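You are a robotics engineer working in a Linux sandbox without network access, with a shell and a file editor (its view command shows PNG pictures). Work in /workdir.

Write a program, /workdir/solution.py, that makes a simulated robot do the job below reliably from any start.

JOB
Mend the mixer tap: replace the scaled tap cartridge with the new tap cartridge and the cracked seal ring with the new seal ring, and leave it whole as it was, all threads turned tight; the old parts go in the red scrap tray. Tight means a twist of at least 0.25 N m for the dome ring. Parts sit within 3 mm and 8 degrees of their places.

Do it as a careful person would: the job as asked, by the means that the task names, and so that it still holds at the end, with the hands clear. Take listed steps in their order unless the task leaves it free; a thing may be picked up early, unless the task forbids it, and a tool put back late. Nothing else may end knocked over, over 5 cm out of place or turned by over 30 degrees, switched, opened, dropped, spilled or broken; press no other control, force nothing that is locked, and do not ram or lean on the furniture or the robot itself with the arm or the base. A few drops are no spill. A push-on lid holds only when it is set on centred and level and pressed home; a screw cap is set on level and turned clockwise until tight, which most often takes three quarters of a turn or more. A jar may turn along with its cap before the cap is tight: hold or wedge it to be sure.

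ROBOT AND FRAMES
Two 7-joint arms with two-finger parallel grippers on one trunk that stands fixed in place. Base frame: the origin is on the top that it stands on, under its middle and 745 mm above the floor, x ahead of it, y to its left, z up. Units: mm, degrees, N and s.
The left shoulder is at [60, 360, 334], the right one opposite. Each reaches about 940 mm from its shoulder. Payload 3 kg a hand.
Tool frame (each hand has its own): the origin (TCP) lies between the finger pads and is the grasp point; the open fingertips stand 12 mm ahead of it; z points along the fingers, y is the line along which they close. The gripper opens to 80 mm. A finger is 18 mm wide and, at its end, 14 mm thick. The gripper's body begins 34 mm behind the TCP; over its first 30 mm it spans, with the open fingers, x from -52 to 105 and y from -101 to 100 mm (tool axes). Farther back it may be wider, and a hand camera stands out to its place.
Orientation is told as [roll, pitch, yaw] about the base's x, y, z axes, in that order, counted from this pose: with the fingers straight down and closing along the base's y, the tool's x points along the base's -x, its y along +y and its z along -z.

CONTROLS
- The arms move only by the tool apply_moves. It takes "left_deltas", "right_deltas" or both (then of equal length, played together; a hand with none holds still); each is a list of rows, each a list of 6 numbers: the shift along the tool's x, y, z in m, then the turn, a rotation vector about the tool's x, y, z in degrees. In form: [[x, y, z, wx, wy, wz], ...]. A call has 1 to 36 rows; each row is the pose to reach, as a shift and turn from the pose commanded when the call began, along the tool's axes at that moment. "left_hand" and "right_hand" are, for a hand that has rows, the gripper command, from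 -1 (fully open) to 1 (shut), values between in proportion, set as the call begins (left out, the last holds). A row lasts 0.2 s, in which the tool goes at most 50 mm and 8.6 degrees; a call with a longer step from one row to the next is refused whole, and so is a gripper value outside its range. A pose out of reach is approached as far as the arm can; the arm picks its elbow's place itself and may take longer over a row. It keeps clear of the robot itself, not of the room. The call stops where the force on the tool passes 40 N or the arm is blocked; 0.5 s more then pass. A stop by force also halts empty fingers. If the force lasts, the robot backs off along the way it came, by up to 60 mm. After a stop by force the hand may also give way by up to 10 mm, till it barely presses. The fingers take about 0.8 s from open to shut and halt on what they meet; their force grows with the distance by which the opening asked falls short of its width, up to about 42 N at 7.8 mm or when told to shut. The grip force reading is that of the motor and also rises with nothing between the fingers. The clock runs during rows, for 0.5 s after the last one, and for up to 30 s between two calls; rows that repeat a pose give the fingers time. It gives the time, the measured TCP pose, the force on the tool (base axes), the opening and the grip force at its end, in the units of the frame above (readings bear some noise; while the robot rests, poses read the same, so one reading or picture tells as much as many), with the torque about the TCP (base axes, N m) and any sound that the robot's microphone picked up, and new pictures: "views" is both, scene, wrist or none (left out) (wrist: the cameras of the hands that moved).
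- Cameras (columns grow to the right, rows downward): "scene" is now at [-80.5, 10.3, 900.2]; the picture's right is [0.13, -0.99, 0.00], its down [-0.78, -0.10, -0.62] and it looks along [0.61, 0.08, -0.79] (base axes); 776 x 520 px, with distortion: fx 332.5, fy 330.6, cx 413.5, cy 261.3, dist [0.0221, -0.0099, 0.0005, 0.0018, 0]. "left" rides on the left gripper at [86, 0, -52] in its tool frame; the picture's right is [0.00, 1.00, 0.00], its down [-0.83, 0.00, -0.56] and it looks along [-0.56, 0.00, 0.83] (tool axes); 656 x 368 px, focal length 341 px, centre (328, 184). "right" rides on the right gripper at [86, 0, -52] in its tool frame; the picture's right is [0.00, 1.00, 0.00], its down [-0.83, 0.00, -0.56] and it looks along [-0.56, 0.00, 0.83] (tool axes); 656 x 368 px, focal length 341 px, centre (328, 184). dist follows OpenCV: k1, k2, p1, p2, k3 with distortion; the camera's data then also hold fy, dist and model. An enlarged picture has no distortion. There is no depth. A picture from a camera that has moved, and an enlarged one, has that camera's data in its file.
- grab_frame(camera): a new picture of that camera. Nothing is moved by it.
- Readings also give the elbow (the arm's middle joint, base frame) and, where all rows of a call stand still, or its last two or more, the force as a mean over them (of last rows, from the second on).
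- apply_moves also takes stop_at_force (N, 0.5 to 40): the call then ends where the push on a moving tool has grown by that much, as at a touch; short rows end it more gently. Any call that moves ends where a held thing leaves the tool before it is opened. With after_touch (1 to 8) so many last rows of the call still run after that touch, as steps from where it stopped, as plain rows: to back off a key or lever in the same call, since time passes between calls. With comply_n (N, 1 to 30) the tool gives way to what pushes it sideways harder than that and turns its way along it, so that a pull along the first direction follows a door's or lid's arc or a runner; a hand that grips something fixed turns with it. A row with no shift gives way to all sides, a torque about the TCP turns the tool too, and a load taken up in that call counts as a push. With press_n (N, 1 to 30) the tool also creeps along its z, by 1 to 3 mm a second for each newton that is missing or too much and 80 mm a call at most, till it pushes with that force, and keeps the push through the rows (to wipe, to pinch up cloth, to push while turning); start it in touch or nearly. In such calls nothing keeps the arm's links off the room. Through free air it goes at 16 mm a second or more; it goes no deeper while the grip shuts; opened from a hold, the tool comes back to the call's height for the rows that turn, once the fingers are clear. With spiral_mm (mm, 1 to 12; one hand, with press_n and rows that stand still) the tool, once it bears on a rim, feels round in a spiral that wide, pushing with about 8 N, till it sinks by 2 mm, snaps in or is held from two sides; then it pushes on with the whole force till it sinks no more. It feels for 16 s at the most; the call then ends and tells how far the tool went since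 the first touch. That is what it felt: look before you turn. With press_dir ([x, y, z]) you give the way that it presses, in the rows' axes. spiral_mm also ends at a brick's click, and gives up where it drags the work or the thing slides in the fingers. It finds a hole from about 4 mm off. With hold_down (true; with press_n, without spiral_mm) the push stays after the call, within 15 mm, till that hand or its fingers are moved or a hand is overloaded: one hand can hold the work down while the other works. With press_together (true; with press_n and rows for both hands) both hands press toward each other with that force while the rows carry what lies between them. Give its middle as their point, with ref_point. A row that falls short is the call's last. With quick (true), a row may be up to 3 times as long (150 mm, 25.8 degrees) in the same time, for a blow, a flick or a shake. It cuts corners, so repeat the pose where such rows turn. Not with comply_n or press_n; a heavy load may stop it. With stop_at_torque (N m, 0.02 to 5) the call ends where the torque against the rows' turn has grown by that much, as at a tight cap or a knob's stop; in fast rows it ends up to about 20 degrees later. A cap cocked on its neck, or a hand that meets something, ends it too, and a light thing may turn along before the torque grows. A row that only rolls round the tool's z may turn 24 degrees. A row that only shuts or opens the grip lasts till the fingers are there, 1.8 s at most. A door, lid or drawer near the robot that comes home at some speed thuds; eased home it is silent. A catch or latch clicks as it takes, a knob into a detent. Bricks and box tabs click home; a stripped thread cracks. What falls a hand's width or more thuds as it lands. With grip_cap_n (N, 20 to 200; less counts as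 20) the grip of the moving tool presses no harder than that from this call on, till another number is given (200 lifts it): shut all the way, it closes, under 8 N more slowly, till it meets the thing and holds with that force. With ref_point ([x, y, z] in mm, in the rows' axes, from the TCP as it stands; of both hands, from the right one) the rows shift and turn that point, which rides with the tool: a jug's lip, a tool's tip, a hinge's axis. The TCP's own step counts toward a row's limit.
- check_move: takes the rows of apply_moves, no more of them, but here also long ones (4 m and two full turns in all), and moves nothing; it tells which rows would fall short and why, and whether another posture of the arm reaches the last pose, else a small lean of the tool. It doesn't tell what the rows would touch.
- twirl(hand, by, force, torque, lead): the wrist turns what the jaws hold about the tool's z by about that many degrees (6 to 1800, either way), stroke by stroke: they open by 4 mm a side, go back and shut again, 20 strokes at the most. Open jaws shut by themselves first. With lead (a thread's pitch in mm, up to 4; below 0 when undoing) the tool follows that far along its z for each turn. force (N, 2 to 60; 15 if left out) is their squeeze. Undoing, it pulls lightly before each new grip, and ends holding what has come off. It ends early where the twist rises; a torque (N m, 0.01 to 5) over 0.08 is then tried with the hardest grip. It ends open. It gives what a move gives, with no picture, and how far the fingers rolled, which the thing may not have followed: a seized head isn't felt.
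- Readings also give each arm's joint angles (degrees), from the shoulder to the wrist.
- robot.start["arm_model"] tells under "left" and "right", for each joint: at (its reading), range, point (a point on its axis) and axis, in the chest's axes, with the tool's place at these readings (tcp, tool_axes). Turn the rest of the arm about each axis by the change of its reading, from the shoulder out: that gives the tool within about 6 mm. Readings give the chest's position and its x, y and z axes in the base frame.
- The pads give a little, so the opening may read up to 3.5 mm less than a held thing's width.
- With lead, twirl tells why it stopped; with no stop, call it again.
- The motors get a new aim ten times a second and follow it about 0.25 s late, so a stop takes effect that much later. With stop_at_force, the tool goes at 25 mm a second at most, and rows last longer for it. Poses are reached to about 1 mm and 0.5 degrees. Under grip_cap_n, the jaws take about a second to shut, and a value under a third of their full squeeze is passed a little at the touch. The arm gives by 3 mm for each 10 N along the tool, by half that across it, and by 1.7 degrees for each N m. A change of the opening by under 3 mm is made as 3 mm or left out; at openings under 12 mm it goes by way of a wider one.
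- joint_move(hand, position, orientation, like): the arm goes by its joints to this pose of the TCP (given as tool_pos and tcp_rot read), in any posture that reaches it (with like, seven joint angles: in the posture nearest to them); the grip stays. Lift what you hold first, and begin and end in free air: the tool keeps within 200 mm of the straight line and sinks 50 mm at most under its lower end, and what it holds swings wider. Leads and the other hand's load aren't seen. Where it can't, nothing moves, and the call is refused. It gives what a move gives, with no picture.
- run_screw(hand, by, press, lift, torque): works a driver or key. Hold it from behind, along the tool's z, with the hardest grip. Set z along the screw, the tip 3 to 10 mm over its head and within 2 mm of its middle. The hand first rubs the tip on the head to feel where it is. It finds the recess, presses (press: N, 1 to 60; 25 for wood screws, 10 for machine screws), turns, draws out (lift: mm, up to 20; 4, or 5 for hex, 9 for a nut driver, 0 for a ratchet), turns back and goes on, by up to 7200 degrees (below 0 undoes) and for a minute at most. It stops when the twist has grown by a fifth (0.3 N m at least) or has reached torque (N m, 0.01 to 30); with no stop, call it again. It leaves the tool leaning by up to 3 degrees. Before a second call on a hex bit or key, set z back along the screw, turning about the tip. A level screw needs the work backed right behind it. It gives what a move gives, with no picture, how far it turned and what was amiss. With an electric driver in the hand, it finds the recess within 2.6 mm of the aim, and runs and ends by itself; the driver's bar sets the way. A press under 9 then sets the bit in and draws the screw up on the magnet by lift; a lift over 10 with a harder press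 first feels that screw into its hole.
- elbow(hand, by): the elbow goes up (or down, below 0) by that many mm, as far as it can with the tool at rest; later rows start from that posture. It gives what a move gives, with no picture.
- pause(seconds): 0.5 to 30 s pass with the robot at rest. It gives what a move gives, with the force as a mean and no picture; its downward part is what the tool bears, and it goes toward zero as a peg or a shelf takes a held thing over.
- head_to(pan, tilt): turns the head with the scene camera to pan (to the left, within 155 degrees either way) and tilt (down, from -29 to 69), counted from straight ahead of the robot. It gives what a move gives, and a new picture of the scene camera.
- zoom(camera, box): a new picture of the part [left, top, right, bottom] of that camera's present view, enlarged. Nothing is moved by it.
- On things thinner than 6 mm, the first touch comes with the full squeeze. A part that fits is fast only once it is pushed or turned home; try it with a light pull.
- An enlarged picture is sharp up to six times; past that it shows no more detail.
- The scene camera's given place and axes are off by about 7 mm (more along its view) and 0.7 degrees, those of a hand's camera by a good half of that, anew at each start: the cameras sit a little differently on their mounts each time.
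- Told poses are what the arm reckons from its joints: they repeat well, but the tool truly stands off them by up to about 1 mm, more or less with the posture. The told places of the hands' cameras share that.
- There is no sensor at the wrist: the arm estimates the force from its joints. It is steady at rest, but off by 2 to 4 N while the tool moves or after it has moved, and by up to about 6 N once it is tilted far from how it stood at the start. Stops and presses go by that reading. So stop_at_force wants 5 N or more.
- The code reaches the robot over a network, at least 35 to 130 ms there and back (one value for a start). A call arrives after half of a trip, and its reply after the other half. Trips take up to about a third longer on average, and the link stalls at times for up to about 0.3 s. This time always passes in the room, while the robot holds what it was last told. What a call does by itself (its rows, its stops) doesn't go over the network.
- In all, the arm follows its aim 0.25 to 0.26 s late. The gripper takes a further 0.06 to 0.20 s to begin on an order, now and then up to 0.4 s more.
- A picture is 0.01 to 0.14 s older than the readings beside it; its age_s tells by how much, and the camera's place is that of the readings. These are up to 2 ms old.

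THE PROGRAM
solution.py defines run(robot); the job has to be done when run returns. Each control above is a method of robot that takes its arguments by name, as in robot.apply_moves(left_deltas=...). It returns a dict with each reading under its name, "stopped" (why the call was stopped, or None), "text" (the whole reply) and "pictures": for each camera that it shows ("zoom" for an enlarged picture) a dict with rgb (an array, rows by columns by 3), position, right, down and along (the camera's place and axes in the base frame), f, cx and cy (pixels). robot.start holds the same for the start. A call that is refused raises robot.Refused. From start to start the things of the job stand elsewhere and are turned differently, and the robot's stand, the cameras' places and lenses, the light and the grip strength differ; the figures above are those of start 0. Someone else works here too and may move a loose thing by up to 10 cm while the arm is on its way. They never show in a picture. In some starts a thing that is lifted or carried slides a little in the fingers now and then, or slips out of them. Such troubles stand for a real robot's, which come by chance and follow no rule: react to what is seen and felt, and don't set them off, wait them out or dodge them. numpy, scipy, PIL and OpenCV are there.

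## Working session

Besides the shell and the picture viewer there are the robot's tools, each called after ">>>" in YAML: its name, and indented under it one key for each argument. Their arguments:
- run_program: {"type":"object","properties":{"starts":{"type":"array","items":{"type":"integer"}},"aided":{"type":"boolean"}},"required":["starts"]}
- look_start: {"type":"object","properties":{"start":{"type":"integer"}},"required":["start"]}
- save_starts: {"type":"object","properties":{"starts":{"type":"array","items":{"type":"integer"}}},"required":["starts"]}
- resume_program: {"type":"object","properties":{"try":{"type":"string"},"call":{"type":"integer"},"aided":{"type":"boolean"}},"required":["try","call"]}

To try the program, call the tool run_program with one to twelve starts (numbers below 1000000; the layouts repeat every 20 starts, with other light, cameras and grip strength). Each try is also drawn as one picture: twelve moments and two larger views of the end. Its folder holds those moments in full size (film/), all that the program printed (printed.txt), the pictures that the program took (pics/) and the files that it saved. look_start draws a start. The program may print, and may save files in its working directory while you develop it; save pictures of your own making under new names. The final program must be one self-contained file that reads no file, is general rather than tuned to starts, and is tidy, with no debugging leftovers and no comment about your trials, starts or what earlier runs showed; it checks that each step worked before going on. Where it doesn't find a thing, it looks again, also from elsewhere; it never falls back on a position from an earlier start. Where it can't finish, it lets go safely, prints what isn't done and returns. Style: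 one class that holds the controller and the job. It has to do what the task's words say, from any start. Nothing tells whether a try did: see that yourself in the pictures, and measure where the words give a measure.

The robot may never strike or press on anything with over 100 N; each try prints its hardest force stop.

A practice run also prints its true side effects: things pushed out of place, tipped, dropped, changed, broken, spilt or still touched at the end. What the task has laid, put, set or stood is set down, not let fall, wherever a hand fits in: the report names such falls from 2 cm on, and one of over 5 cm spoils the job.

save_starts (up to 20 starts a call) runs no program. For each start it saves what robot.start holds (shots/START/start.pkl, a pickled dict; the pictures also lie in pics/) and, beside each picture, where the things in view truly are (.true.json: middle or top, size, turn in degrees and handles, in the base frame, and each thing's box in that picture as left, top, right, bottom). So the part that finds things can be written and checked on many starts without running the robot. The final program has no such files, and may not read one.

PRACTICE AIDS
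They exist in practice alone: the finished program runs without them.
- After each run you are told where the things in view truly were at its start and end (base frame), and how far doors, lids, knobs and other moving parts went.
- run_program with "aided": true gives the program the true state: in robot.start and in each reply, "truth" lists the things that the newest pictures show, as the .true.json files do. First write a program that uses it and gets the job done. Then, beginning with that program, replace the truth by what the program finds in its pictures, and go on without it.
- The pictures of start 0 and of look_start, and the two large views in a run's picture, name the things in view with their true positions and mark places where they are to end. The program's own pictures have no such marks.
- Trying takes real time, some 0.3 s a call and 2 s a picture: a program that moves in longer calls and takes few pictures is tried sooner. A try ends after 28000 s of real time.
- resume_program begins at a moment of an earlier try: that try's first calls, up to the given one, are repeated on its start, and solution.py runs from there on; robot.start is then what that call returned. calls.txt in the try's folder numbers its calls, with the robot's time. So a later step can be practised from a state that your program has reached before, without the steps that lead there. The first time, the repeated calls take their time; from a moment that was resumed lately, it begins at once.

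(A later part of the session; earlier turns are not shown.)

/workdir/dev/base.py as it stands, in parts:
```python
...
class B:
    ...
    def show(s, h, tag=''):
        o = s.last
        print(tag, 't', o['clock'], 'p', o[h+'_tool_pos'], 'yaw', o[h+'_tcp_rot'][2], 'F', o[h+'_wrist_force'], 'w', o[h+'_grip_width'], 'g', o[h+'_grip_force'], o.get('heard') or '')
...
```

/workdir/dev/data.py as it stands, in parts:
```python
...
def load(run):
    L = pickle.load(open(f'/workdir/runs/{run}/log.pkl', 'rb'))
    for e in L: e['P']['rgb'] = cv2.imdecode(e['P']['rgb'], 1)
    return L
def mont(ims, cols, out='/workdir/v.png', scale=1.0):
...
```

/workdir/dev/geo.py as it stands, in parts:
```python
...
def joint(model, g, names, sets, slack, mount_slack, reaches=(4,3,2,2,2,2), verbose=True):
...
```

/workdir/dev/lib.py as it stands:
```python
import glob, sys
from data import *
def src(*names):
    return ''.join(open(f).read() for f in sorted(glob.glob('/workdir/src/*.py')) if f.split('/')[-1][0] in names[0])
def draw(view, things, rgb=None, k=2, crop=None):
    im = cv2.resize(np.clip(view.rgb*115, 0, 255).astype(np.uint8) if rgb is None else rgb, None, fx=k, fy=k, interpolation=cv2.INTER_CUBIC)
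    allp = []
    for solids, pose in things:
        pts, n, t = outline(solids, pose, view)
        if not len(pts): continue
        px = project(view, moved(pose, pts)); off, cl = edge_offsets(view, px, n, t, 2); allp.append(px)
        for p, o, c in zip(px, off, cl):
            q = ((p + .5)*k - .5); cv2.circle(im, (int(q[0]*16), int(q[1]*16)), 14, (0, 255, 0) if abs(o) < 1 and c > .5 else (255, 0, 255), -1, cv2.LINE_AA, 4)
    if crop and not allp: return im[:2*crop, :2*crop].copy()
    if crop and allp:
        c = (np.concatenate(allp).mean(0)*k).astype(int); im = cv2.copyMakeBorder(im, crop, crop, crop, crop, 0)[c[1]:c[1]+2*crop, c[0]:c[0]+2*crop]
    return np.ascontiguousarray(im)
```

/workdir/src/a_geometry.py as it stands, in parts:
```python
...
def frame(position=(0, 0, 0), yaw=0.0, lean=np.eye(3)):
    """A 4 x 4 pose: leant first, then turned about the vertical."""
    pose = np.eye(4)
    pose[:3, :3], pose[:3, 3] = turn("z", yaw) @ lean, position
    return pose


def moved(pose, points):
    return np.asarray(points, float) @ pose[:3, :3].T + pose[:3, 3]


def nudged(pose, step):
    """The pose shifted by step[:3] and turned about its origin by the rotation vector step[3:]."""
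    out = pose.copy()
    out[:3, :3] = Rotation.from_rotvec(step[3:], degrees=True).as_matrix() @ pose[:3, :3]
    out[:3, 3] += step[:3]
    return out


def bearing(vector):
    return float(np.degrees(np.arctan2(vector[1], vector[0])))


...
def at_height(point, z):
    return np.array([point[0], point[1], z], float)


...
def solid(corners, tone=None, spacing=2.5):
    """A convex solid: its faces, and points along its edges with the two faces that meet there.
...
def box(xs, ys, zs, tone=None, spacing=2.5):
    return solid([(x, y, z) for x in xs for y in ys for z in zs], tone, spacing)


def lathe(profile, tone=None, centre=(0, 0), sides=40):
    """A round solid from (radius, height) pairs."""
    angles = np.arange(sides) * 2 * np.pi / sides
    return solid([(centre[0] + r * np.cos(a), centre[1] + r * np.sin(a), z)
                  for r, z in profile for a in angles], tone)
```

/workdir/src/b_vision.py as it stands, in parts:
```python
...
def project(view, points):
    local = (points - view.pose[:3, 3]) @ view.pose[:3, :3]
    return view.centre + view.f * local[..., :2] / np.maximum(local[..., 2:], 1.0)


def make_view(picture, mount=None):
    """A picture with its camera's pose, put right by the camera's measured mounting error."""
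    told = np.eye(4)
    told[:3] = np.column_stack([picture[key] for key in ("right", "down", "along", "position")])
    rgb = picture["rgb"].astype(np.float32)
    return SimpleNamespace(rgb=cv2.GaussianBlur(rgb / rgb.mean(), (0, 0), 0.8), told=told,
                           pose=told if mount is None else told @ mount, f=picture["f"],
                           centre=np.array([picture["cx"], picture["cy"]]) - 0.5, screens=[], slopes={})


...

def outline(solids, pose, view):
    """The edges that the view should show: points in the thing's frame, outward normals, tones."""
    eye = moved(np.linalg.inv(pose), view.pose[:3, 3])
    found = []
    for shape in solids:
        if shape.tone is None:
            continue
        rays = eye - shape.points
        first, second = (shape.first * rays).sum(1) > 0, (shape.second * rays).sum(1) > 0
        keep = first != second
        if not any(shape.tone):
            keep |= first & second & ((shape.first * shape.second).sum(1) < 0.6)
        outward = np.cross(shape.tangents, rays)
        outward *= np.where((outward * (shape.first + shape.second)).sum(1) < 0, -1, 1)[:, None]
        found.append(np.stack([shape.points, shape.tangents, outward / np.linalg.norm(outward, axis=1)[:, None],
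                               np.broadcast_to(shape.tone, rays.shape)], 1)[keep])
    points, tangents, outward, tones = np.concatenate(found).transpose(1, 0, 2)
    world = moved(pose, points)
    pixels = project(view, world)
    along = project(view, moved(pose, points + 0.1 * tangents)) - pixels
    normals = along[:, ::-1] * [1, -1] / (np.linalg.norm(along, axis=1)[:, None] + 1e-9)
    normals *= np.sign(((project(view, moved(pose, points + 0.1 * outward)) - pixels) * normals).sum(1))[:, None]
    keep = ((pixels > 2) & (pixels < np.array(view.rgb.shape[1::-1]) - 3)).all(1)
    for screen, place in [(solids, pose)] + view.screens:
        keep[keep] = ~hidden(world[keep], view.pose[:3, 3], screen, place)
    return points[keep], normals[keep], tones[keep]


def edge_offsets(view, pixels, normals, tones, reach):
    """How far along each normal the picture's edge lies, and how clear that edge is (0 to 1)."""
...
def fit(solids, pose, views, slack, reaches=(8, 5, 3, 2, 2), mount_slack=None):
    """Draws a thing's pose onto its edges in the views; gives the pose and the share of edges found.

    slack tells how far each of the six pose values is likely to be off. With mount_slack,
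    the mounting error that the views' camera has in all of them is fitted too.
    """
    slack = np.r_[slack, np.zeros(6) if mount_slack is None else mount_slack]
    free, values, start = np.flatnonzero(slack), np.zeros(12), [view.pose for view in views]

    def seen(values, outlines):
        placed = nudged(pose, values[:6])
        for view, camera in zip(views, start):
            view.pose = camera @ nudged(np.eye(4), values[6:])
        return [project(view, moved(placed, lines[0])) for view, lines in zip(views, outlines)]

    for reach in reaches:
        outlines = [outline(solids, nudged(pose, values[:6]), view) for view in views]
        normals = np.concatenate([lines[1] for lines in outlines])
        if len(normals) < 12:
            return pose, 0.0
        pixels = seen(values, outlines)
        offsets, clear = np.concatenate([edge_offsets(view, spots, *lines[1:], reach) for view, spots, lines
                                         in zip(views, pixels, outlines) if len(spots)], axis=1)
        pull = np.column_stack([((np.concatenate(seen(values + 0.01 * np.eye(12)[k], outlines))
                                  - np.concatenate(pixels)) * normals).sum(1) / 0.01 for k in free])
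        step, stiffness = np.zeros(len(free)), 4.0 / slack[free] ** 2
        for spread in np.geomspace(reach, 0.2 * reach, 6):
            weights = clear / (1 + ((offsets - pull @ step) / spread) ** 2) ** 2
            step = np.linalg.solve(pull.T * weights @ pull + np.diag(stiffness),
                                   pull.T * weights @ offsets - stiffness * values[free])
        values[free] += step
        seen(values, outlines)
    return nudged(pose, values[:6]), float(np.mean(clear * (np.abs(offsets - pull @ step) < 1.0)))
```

View /workdir/v.png

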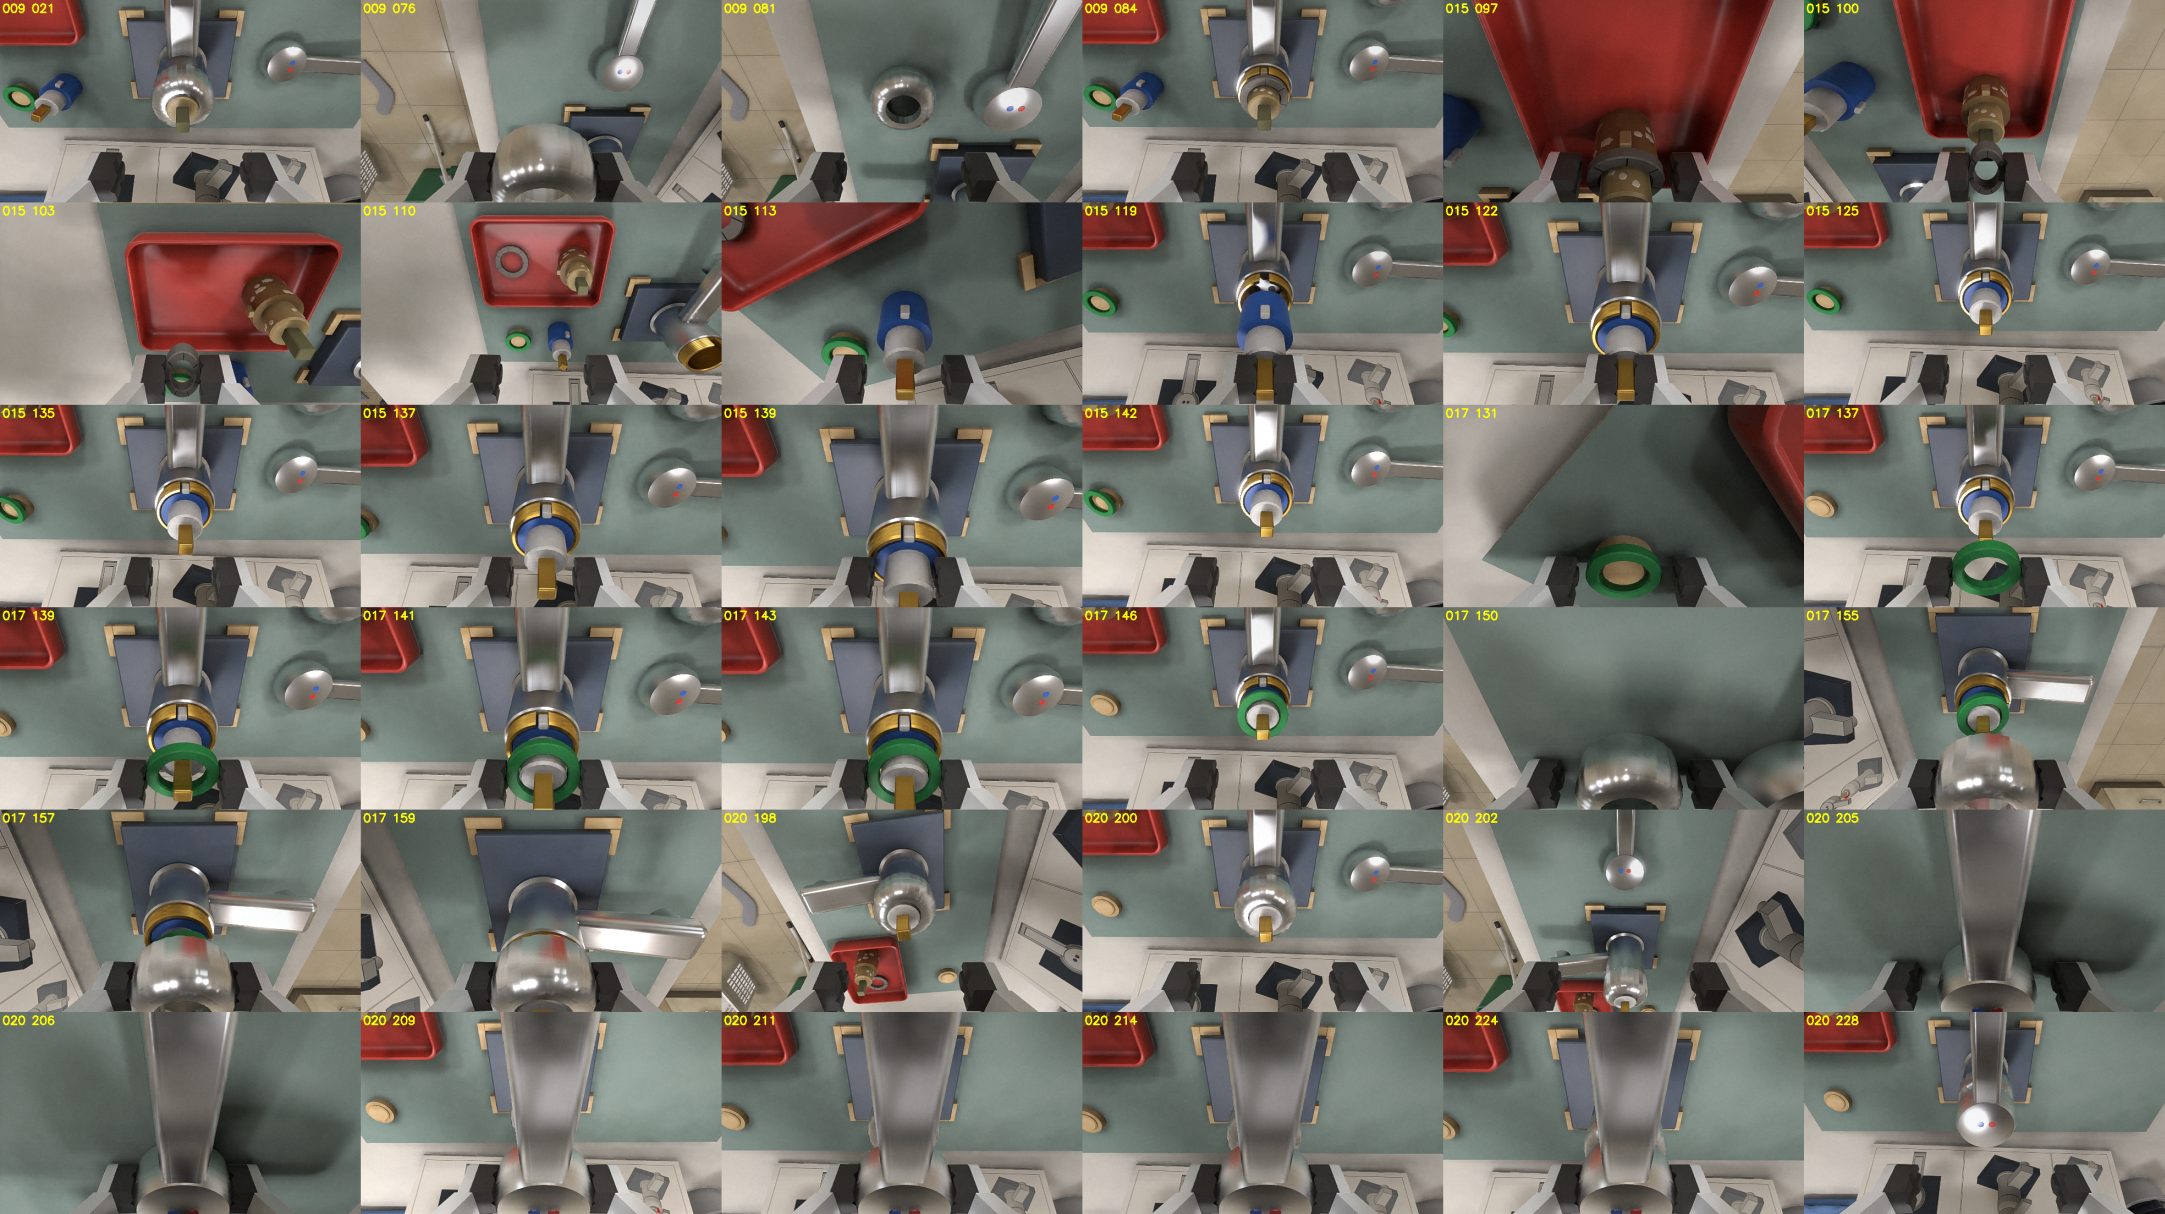

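```bash
cd /workdir; python3 - <<'E'
s=open('src/b_vision.py').read()
s=s.replace('''screens=[], slopes={})''','''screens=[], maps={})''')
s=s.replace('''    """Draws a thing's pose onto its edges in the views; gives the pose and the share of edges found.
''','''    """Draws a thing's pose onto its edges in the views.
''')
s=s.replace("            return pose, 0.0\n","            return pose\n")
s=s.replace('''    return nudged(pose, values[:6]), float(np.mean(clear * (np.abs(offsets - pull @ step) < 1.0)))
''','''    return nudged(pose, values[:6])


def edges_found(solids, pose, views):
    """For each point of the expected outlines: how clearly (0 to 1) an edge lies right there."""
    found = [np.zeros(0)]
    for view in views:
        points, normals, tones = outline(solids, pose, view)
        if len(points):
            offsets, clear = edge_offsets(view, project(view, moved(pose, points)), normals, tones, 2)
            found.append(clear * (np.abs(offsets) < 1.0))
    return np.concatenate(found)


def likeness(solids, pose, views):
    """The share of the expected outlines that the views show."""
    found = edges_found(solids, pose, views)
    return found.sum() / (len(found) + 10)


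def edge_map(view, tone):
    """For 16 directions and each pixel: how clear an edge of this tone lies close by."""
    if tone not in view.maps:
        slopes = [cv2.Sobel(view.rgb, -1, dx, 1 - dx) / -8 for dx in (1, 0)]
        layers = []
        for angle in np.arange(16) * np.pi / 8:
            fall, skew = (slopes[0] * np.float32(np.cos(a)) + slopes[1] * np.float32(np.sin(a))
                          for a in (angle, angle + np.pi / 2))
            fall, skew = (x @ np.float32(tone) if any(tone) else 0.4 * np.linalg.norm(x, axis=-1) for x in (fall, skew))
            strength = np.maximum(fall - np.abs(skew), 0) ** 2
            layers.append(np.pad(cv2.dilate(strength / (strength + 0.025 ** 2), np.ones((5, 5))), 1))
        view.maps[tone] = np.array(layers, np.float16)
    return view.maps[tone]


def on_level(view, pixels, z):
    """Where the rays through these pixels meet the level z."""
    rays = np.dstack([(pixels - view.centre) / view.f, np.ones(pixels.shape[:2])]) @ view.pose[:3, :3].T
    return view.pose[:3, 3] + rays * (z - view.pose[2, 3]) / np.minimum(rays[..., 2:], -1e-3)


def search(solids, rests, view, allowed, count=6):
    """Slides a thing over the picture in each of its resting poses; gives the likeliest poses.

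    allowed tells, for an array of places of the thing's middle, which of them to try.
    """
    height, width = view.rgb.shape[:2]
    grid = np.dstack(np.meshgrid(np.arange(2, width, 4.0), np.arange(2, height, 4.0)))
    tiles = [np.s_[row:row + 32, column:column + 32]
             for row in range(0, len(grid), 32) for column in range(0, len(grid[0]), 32)]
    bare = SimpleNamespace(**{**vars(view), "screens": []})
    found = []
    for rest in rests:
        middle = moved(rest, middle_of(solids))
        places = on_level(view, grid, middle[2])
        tried = allowed(places)
        for tile in tiles:
            shifts = places[tile][tried[tile]] - middle
            if not len(shifts):
                continue
            points, normals, tones = outline(solids, frame(shifts.mean(0)) @ rest, bare, clip=False)
            some = np.linspace(0, len(points) - 1, 70).astype(int)
            pixels = project(view, moved(rest, points[some])[:, None] + shifts).round().astype(int) + 1
            columns, rows = pixels[..., 0].clip(0, width + 1), pixels[..., 1].clip(0, height + 1)
            layers = np.round(np.arctan2(normals[some, 1], normals[some, 0]) * 8 / np.pi).astype(int) % 16
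            scores = np.mean([edge_map(view, tuple(tone))[layer, row, column] for tone, layer, row, column
                              in zip(tones[some], layers, rows, columns)], axis=0, dtype=np.float32)
            found += [(scores[k], frame(shifts[k]) @ rest) for k in np.argsort(-scores)[:count]]
    best = []
    for _, pose in sorted(found, key=lambda pair: -pair[0]):
        if len(best) < count and all(np.abs(pose - other)[:3].max(0) @ [40, 0, 40, 1] > 14 for other in best):
            best.append(pose)
    return best
''')
s=s.replace("def outline(solids, pose, view):","def outline(solids, pose, view, clip=True):")
s=s.replace("    keep = ((pixels > 2) & (pixels < np.array(view.rgb.shape[1::-1]) - 3)).all(1)\n","    keep = ((pixels > 2) & (pixels < np.array(view.rgb.shape[1::-1]) - 3)).all(1) | (not clip)\n")
open('src/b_vision.py','w').write(s)
s=open('src/a_geometry.py').read()
s+='''

def slab(half_x, half_y, radius, z):
    """The corners of a level rectangle with rounded corners."""
    return [(sx * (half_x - radius + radius * np.cos(a)), sy * (half_y - radius + radius * np.sin(a)), z)
            for sx in (-1, 1) for sy in (-1, 1) for a in np.linspace(0, np.pi / 2, 5)]


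def bar(half_width, thickness, root, tip, tone):
    """A bar along y; root and tip give y and the height of its top."""
    return solid([(x, y, z - depth) for x in (-half_width, half_width) for y, z in (root, tip)
                  for depth in (0, thickness)], tone)


def corners_of(solids):
    return np.concatenate([shape.corners for shape in solids])


def middle_of(solids):
    """The middle of a thing's main solid."""
    return solids[0].corners.mean(0)


def distance(points, solids, pose):
    """How far each point is at least from these solids; below zero inside them."""
    local = moved(np.linalg.inv(pose), points)
    return np.min([(local @ shape.planes[:, :3].T + shape.planes[:, 3]).max(1) for shape in solids], axis=0)
'''
open('src/a_geometry.py','w').write(s)
open('src/c_shapes.py','w').write('''

# ---------------------------------------------------------------- the things of the job
# Each is given in its own frame. The tap and its board share one: the origin lies on the table
# under the tap's axis, x runs along the board and the spout points along -y.

ANY, SHINY, WHITE, DARK = (0, 0, 0), (0.3, 0.3, 0.3), (0.5, 0.2, -0.1), (-0.1, -0.7, 0.6)
RED, GREEN, BLUE = (0.6, -0.4, -0.2), (-0.6, 0.7, -0.3), (-0.5, -0.2, 0.6)
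SAGE, WOOD, BRASS, NOT_GREEN = (-0.9, 0.6, 0.1), (0.5, 0.1, -0.6), (0.4, 0.3, -0.7), (0.6, -0.7, 0.3)
BOARD_TOP, TRAY_FLOOR = 12.0, 4.0

BOARD = [box((-259.8, 259.8), (-139.8, 110), (11.9, 12), SAGE, 6)] + [
    box(np.multiply(xs, sx), np.multiply(ys, sy), (18.1, 18.6), WOOD, 2) for sx in (-1, 1) for sy in (-1, 1)
    for xs, ys in (((55.6, 62.7), (27.5, 52.7)), ((37.5, 56.5), (45.6, 52.7)))]
BOARD_BULK = [box((-260, 260), (-140, 110), (0, 12)), box((-62.7, 62.7), (-52.7, 52.7), (12, 18))]
TAP = [box((-54.9, 54.9), (-44.9, 44.9), (12, 26.9), DARK), lathe([(27.15, 32), (27.15, 32.5)], SHINY),
       lathe([(23.5, 26.9), (23.5, 85)]), lathe([(21, 85), (21, 96)]), bar(11, 13.5, (-20, 67), (-93.4, 73), ANY),
       lathe([(9, 48), (9, 62)], centre=(0, -84), sides=12)]
LEVER = [lathe([(22.8, 0), (22.8, 14), (19.95, 22.2)], ANY), bar(8.3, 6, (-19, 20.7), (-85, 30.7), ANY),
         lathe([(2.15, 24.2), (2.15, 24.7)], RED, (-4.04, -4.07), 16),
         lathe([(2.15, 24.2), (2.15, 24.7)], BLUE, (4.04, -4.07), 16)]
DOME = [lathe([(23.5, 0), (24.5, 1.5), (24.5, 12), (23.5, 16), (21, 20.5), (17, 23.3), (14, 24)], ANY),
        lathe([(13, 24), (13, 24.1)], ANY), lathe([(21.3, -0.1), (21.3, 0)], ANY)]
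TRAY = [solid(slab(70.1, 50.1, 11.9, 24) + slab(70.1, 50.1, 11.9, 21) + slab(66.9, 48.5, 11.9, 0), RED, 4)]
TRAY_BULK = [box((-70, 70), (-50, 50), (0, TRAY_FLOOR))] + [
    box(xs, ys, (0, 24)) for sign in (-1, 1)
    for xs, ys in (((-70, 70), (45 * sign, 50 * sign)), ((65 * sign, 70 * sign), (-50, 50)))]
LEAFLET = [solid([(x, y + back, z) for x in (-210, 210) for y, z in ((-96, 2), (60, 265)) for back in (0, 2)], ANY, 8)]
LEAFLET_BULK = [solid([(x, y, z) for x in (-210, 210) for y, z in ((-96, 0), (60, 265), (96, 265), (96, 0))], None, 8)]


def cartridge_shape(body, neck, stem):
    return [lathe([(17.2, 0), (17.2, 32.2)], body), lathe([(12.05, 32.2), (12.05, 49), (11.05, 50)], neck),
            box((-3.95, 3.95), (-3.95, 3.95), (50, 67.6), stem, 1.5),
            box((-2.45, 2.45), (-20.15, -17), (23.1, 31.9), neck, 1)]


def seal_shape(ring, hole):
    return [lathe([(18, 0), (18.8, 0.8), (18.8, 5.4), (18, 6.2)], ring), lathe([(12.5, 6.2), (12.5, 6.25)], hole)]


def finger_shape(opening):
    return [solid([(x, side * (opening / 2 + y), z) for x in (-10, 10)
                   for y, z in ((0, 12), (15, 12), (15, -10), (27, -10), (27, -34), (0, -34))], None, 4)
            for side in (-1, 1)]


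PALM = [box((-32, 32), (-102, 102), (-100, -34), None, 6), box((-54, 0), (-18, 18), (-100, -34), None, 6),
        box((30, 108), (-25, 25), (-80, -34), None, 6)]
''')
E
cd dev; cat > t1.py <<'E'
exec(open('lib.py').read()); exec(src('abc')); exec(open('geo.py').read())
import pickle,time
C=pickle.load(open('cal.pkl','rb'))
def undist(P):
    P=dict(P); K=np.array([[P['f'],0,P['cx']-.5],[0,P['fy'],P['cy']-.5],[0,0,1]]); N=K.copy(); N[1,1]=P['f']
    P['rgb']=cv2.undistort(P['rgb'],K,np.array(P['dist'],float),None,N); return P
def leaf(g): return [solid([(x,y+b,z) for x in(-g['w'],g['w']) for y,z in((-g['y0'],2),(g['y1'],g['z1'])) for b in(0,2)],ANY,8)]
sets=[]; ims=[]
for s in range(20):
    S=pickle.load(open(f'/workdir/shots/{s}/start.pkl','rb')); T={t['name']:t for t in json.load(open(glob.glob(f'/workdir/shots/{s}/pics/*scene*.true.json')[0]))['things']}
    v=make_view(undist(S['pictures']['scene'])); t0=time.time()
    A=np.array(T['mixer tap board']['centre'])*[1,1,0]+[-10.6,10.6,0]
    M=[BOARD[0],TAP[0]]
    c=search(M,[frame(yaw=y) for y in range(0,360,4)],v,lambda p:(np.abs(p[...,:2]-[500,0])<350).all(-1))
    f=[fit(M,p,[v],[10,10,0,0,0,4],(5,3,2)) for p in c]; sc=[likeness(M,p,[v]) for p in f]; p=f[int(np.argmax(sc))]
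    print(s,round(time.time()-t0,1),(p[:3,3]-A).round(1),round(bearing(p[:3,0]),1),np.round(sc,2),[round(bearing(q[:3,0])) for q in f])
    fit(M,frame(A,45),[v],[0.5,0.5,0,0,0,.1],(8,5,3,2),[4,4,6,.5,.5,.5])
    t=T['mixer tap leaflet']; sets.append(dict(pose=frame(at_height(t['centre'],0),t['yaw']),views=[v]+([make_view(*C[s]['views']['right',k]) for k in('high135','high45')] if s in C else [])))
g=dict(w=210,y0=96,y1=70,z1=265)
joint(leaf,g,['y1','y0','w'],sets,[1,1,0,0,0,.5],np.zeros(6),(10,6,4,3,2))
mont([draw(S['views'][0],[(leaf(g),S['pose'])],k=2,crop=250) for S in sets[:8]],4)
E
python3 t1.py
```

```text
0 2.1 [-1.3 12.9  0. ] 45.7 [0.34 0.37 0.24 0.24 0.34 0.26] [46, 46, -134, -134, 45, -134]
1 1.9 [-20.   -3.7   0. ] 44.0 [0.43 0.43 0.42 0.42 0.33 0.33] [44, 44, 44, 44, -136, -136]
2 2.6 [-10.7  -5.    0. ] 45.2 [0.43 0.3  0.43 0.18 0.16 0.3 ] [45, -135, 45, -141, -127, -135]Traceback (most recent call last):
  File "/workdir/dev/t1.py", line 18, in <module>
    t=T['mixer tap leaflet']; sets.append(dict(pose=frame(at_height(t['centre'],0),t['yaw']),views=[v]+([make_view(*C[s]['views']['right',k]) for k in('high135','high45')] if s in C else [])))
      ~^^^^^^^^^^^^^^^^^^^^^
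KeyError: 'mixer tap leaflet'
```

View /workdir/v.png

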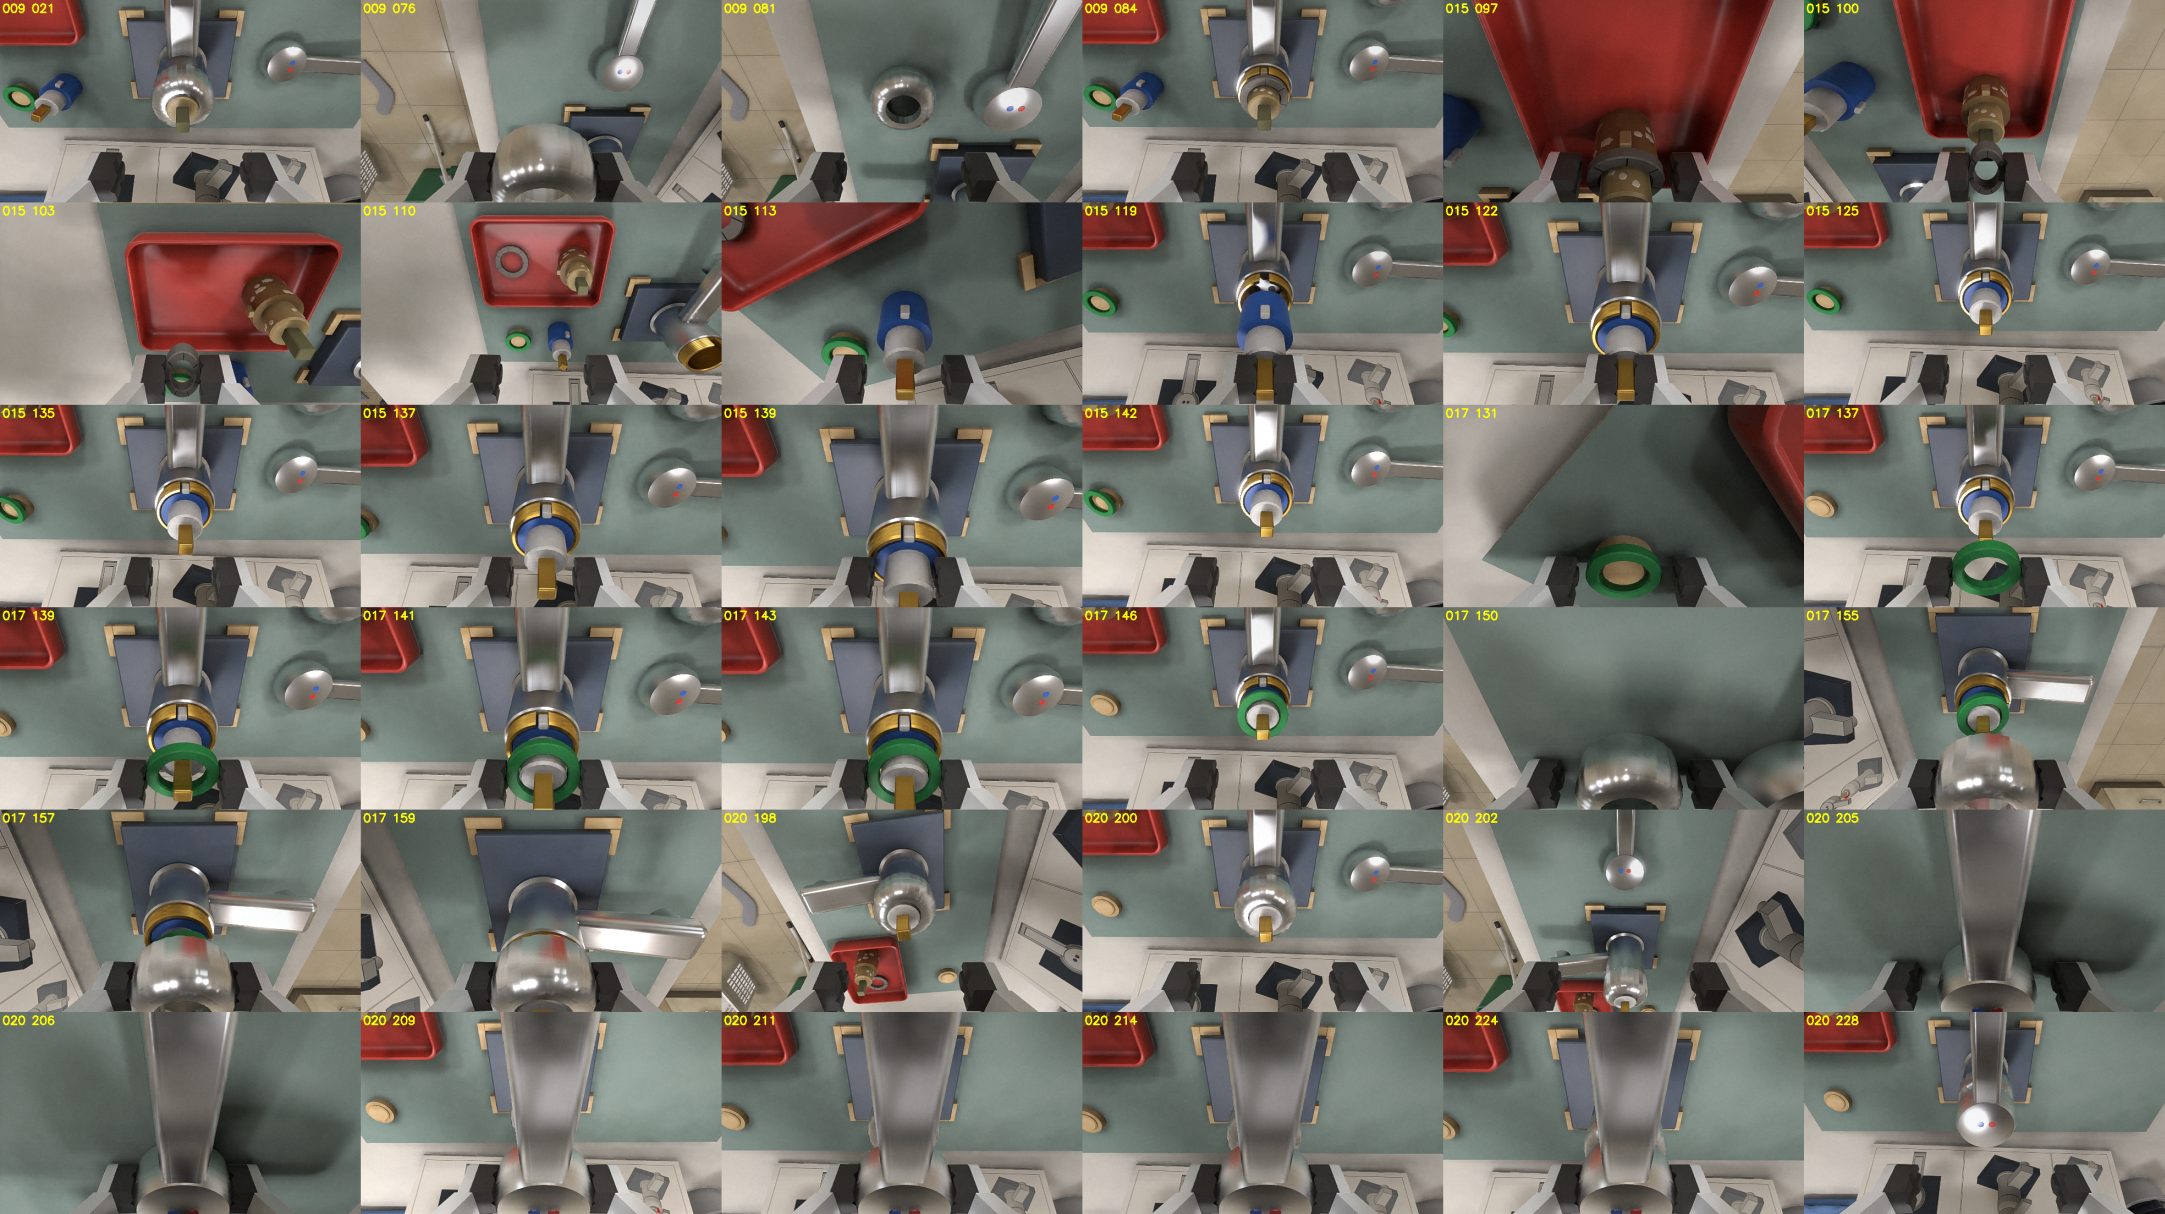

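```bash
cd /workdir/dev; sed -i "s/^    t=T\['mixer tap leaflet'\]; sets/    if 'mixer tap leaflet' not in T: continue\n    t=T['mixer tap leaflet']; sets/" t1.py; python3 t1.py
```

```text
0 2.0 [-1.3 12.9  0. ] 45.7 [0.34 0.37 0.24 0.24 0.34 0.26] [46, 46, -134, -134, 45, -134]
1 1.8 [-20.   -3.7   0. ] 44.0 [0.43 0.43 0.42 0.42 0.33 0.33] [44, 44, 44, 44, -136, -136]
2 2.6 [-10.7  -5.    0. ] 45.2 [0.43 0.3  0.43 0.18 0.16 0.3 ] [45, -135, 45, -141, -127, -135]
3 2.1 [ 0.7 -6.6  0. ] 45.1 [0.46 0.47 0.34 0.32 0.31 0.47] [45, 45, -135, -135, 45, 45]
4 2.0 [ 2.7 -3.3  0. ] 44.5 [0.38 0.38 0.27 0.17 0.24 0.4 ] [44, 44, -135, -130, -140, 44]
5 1.9 [ -7.2 -17.1   0. ] 45.5 [0.47 0.46 0.46 0.34 0.23 0.34] [46, 46, 46, -134, -128, -134]
6 2.4 [21.  11.1  0. ] 46.1 [0.32 0.28 0.22 0.17 0.14 0.18] [46, 46, -135, -134, -128, -134]
7 2.1 [-2.6  8.7  0. ] 45.3 [0.46 0.46 0.34 0.44 0.33 0.46] [45, 45, -134, 45, -134, 45]
8 2.5 [ -2.6 -11.5   0. ] 44.3 [0.36 0.29 0.35 0.17 0.18 0.36] [44, -136, 44, -149, -129, 44]
9 2.5 [1.1 4.  0. ] 46.5 [0.34 0.24 0.22 0.3  0.36 0.18] [46, -134, 46, 45, 47, -134]
10 2.3 [ 15.8 -25.1   0. ] 45.0 [0.36 0.26 0.27 0.36 0.16 0.14] [45, -135, -135, 45, 50, -142]
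11 2.3 [15.8 -4.   0. ] 46.2 [0.3  0.3  0.2  0.12 0.21 0.12] [46, 46, -134, -128, 46, -127]
12 2.0 [-18.1  -0.1  -0. ] 44.3 [0.5  0.5  0.51 0.38 0.38 0.3 ] [44, 44, 44, -136, -136, -137]
13 2.3 [21.3  0.9  0. ] 44.9 [0.41 0.31 0.41 0.42 0.16 0.31] [45, -135, 45, 45, -140, -135]
14 2.5 [-23.    9.1   0. ] 45.5 [0.43 0.32 0.43 0.42 0.17 0.3 ] [45, -134, 45, 45, -128, 45]
15 2.0 [9.8 9.  0. ] 47.2 [0.41 0.42 0.41 0.27 0.35 0.28] [47, 47, 47, -133, 45, 47]
16 2.1 [ 14.1 -12.6   0. ] 44.6 [0.33 0.2  0.33 0.35 0.36 0.19] [45, -135, 45, 45, 45, -142]
17 1.6 [-2.8 10.7  0. ] 44.8 [0.46 0.45 0.33 0.46 0.47 0.18] [45, 45, -135, 45, 45, -143]
18 2.2 [-1.8 -8.3  0. ] 45.0 [0.46 0.35 0.47 0.45 0.18 0.3 ] [45, -135, 45, 45, -141, 43]
19 1.5 [17.8  6.4 -0. ] 45.0 [0.35 0.36 0.37 0.37 0.35 0.25] [45, -138, 45, 45, -138, -135]
10 {'y1': 58.8, 'y0': 94.51, 'w': 208.96} 0.285
6 {'y1': 55.04, 'y0': 95.26, 'w': 208.73} 0.529
4 {'y1': 53.94, 'y0': 94.66, 'w': 208.93} 0.579
3 {'y1': 53.3, 'y0': 94.22, 'w': 209.46} 0.574
2 {'y1': 52.84, 'y0': 94.11, 'w': 209.87} 0.566
sd {'y1': 0.18, 'y0': 0.15, 'w': 0.11}
```

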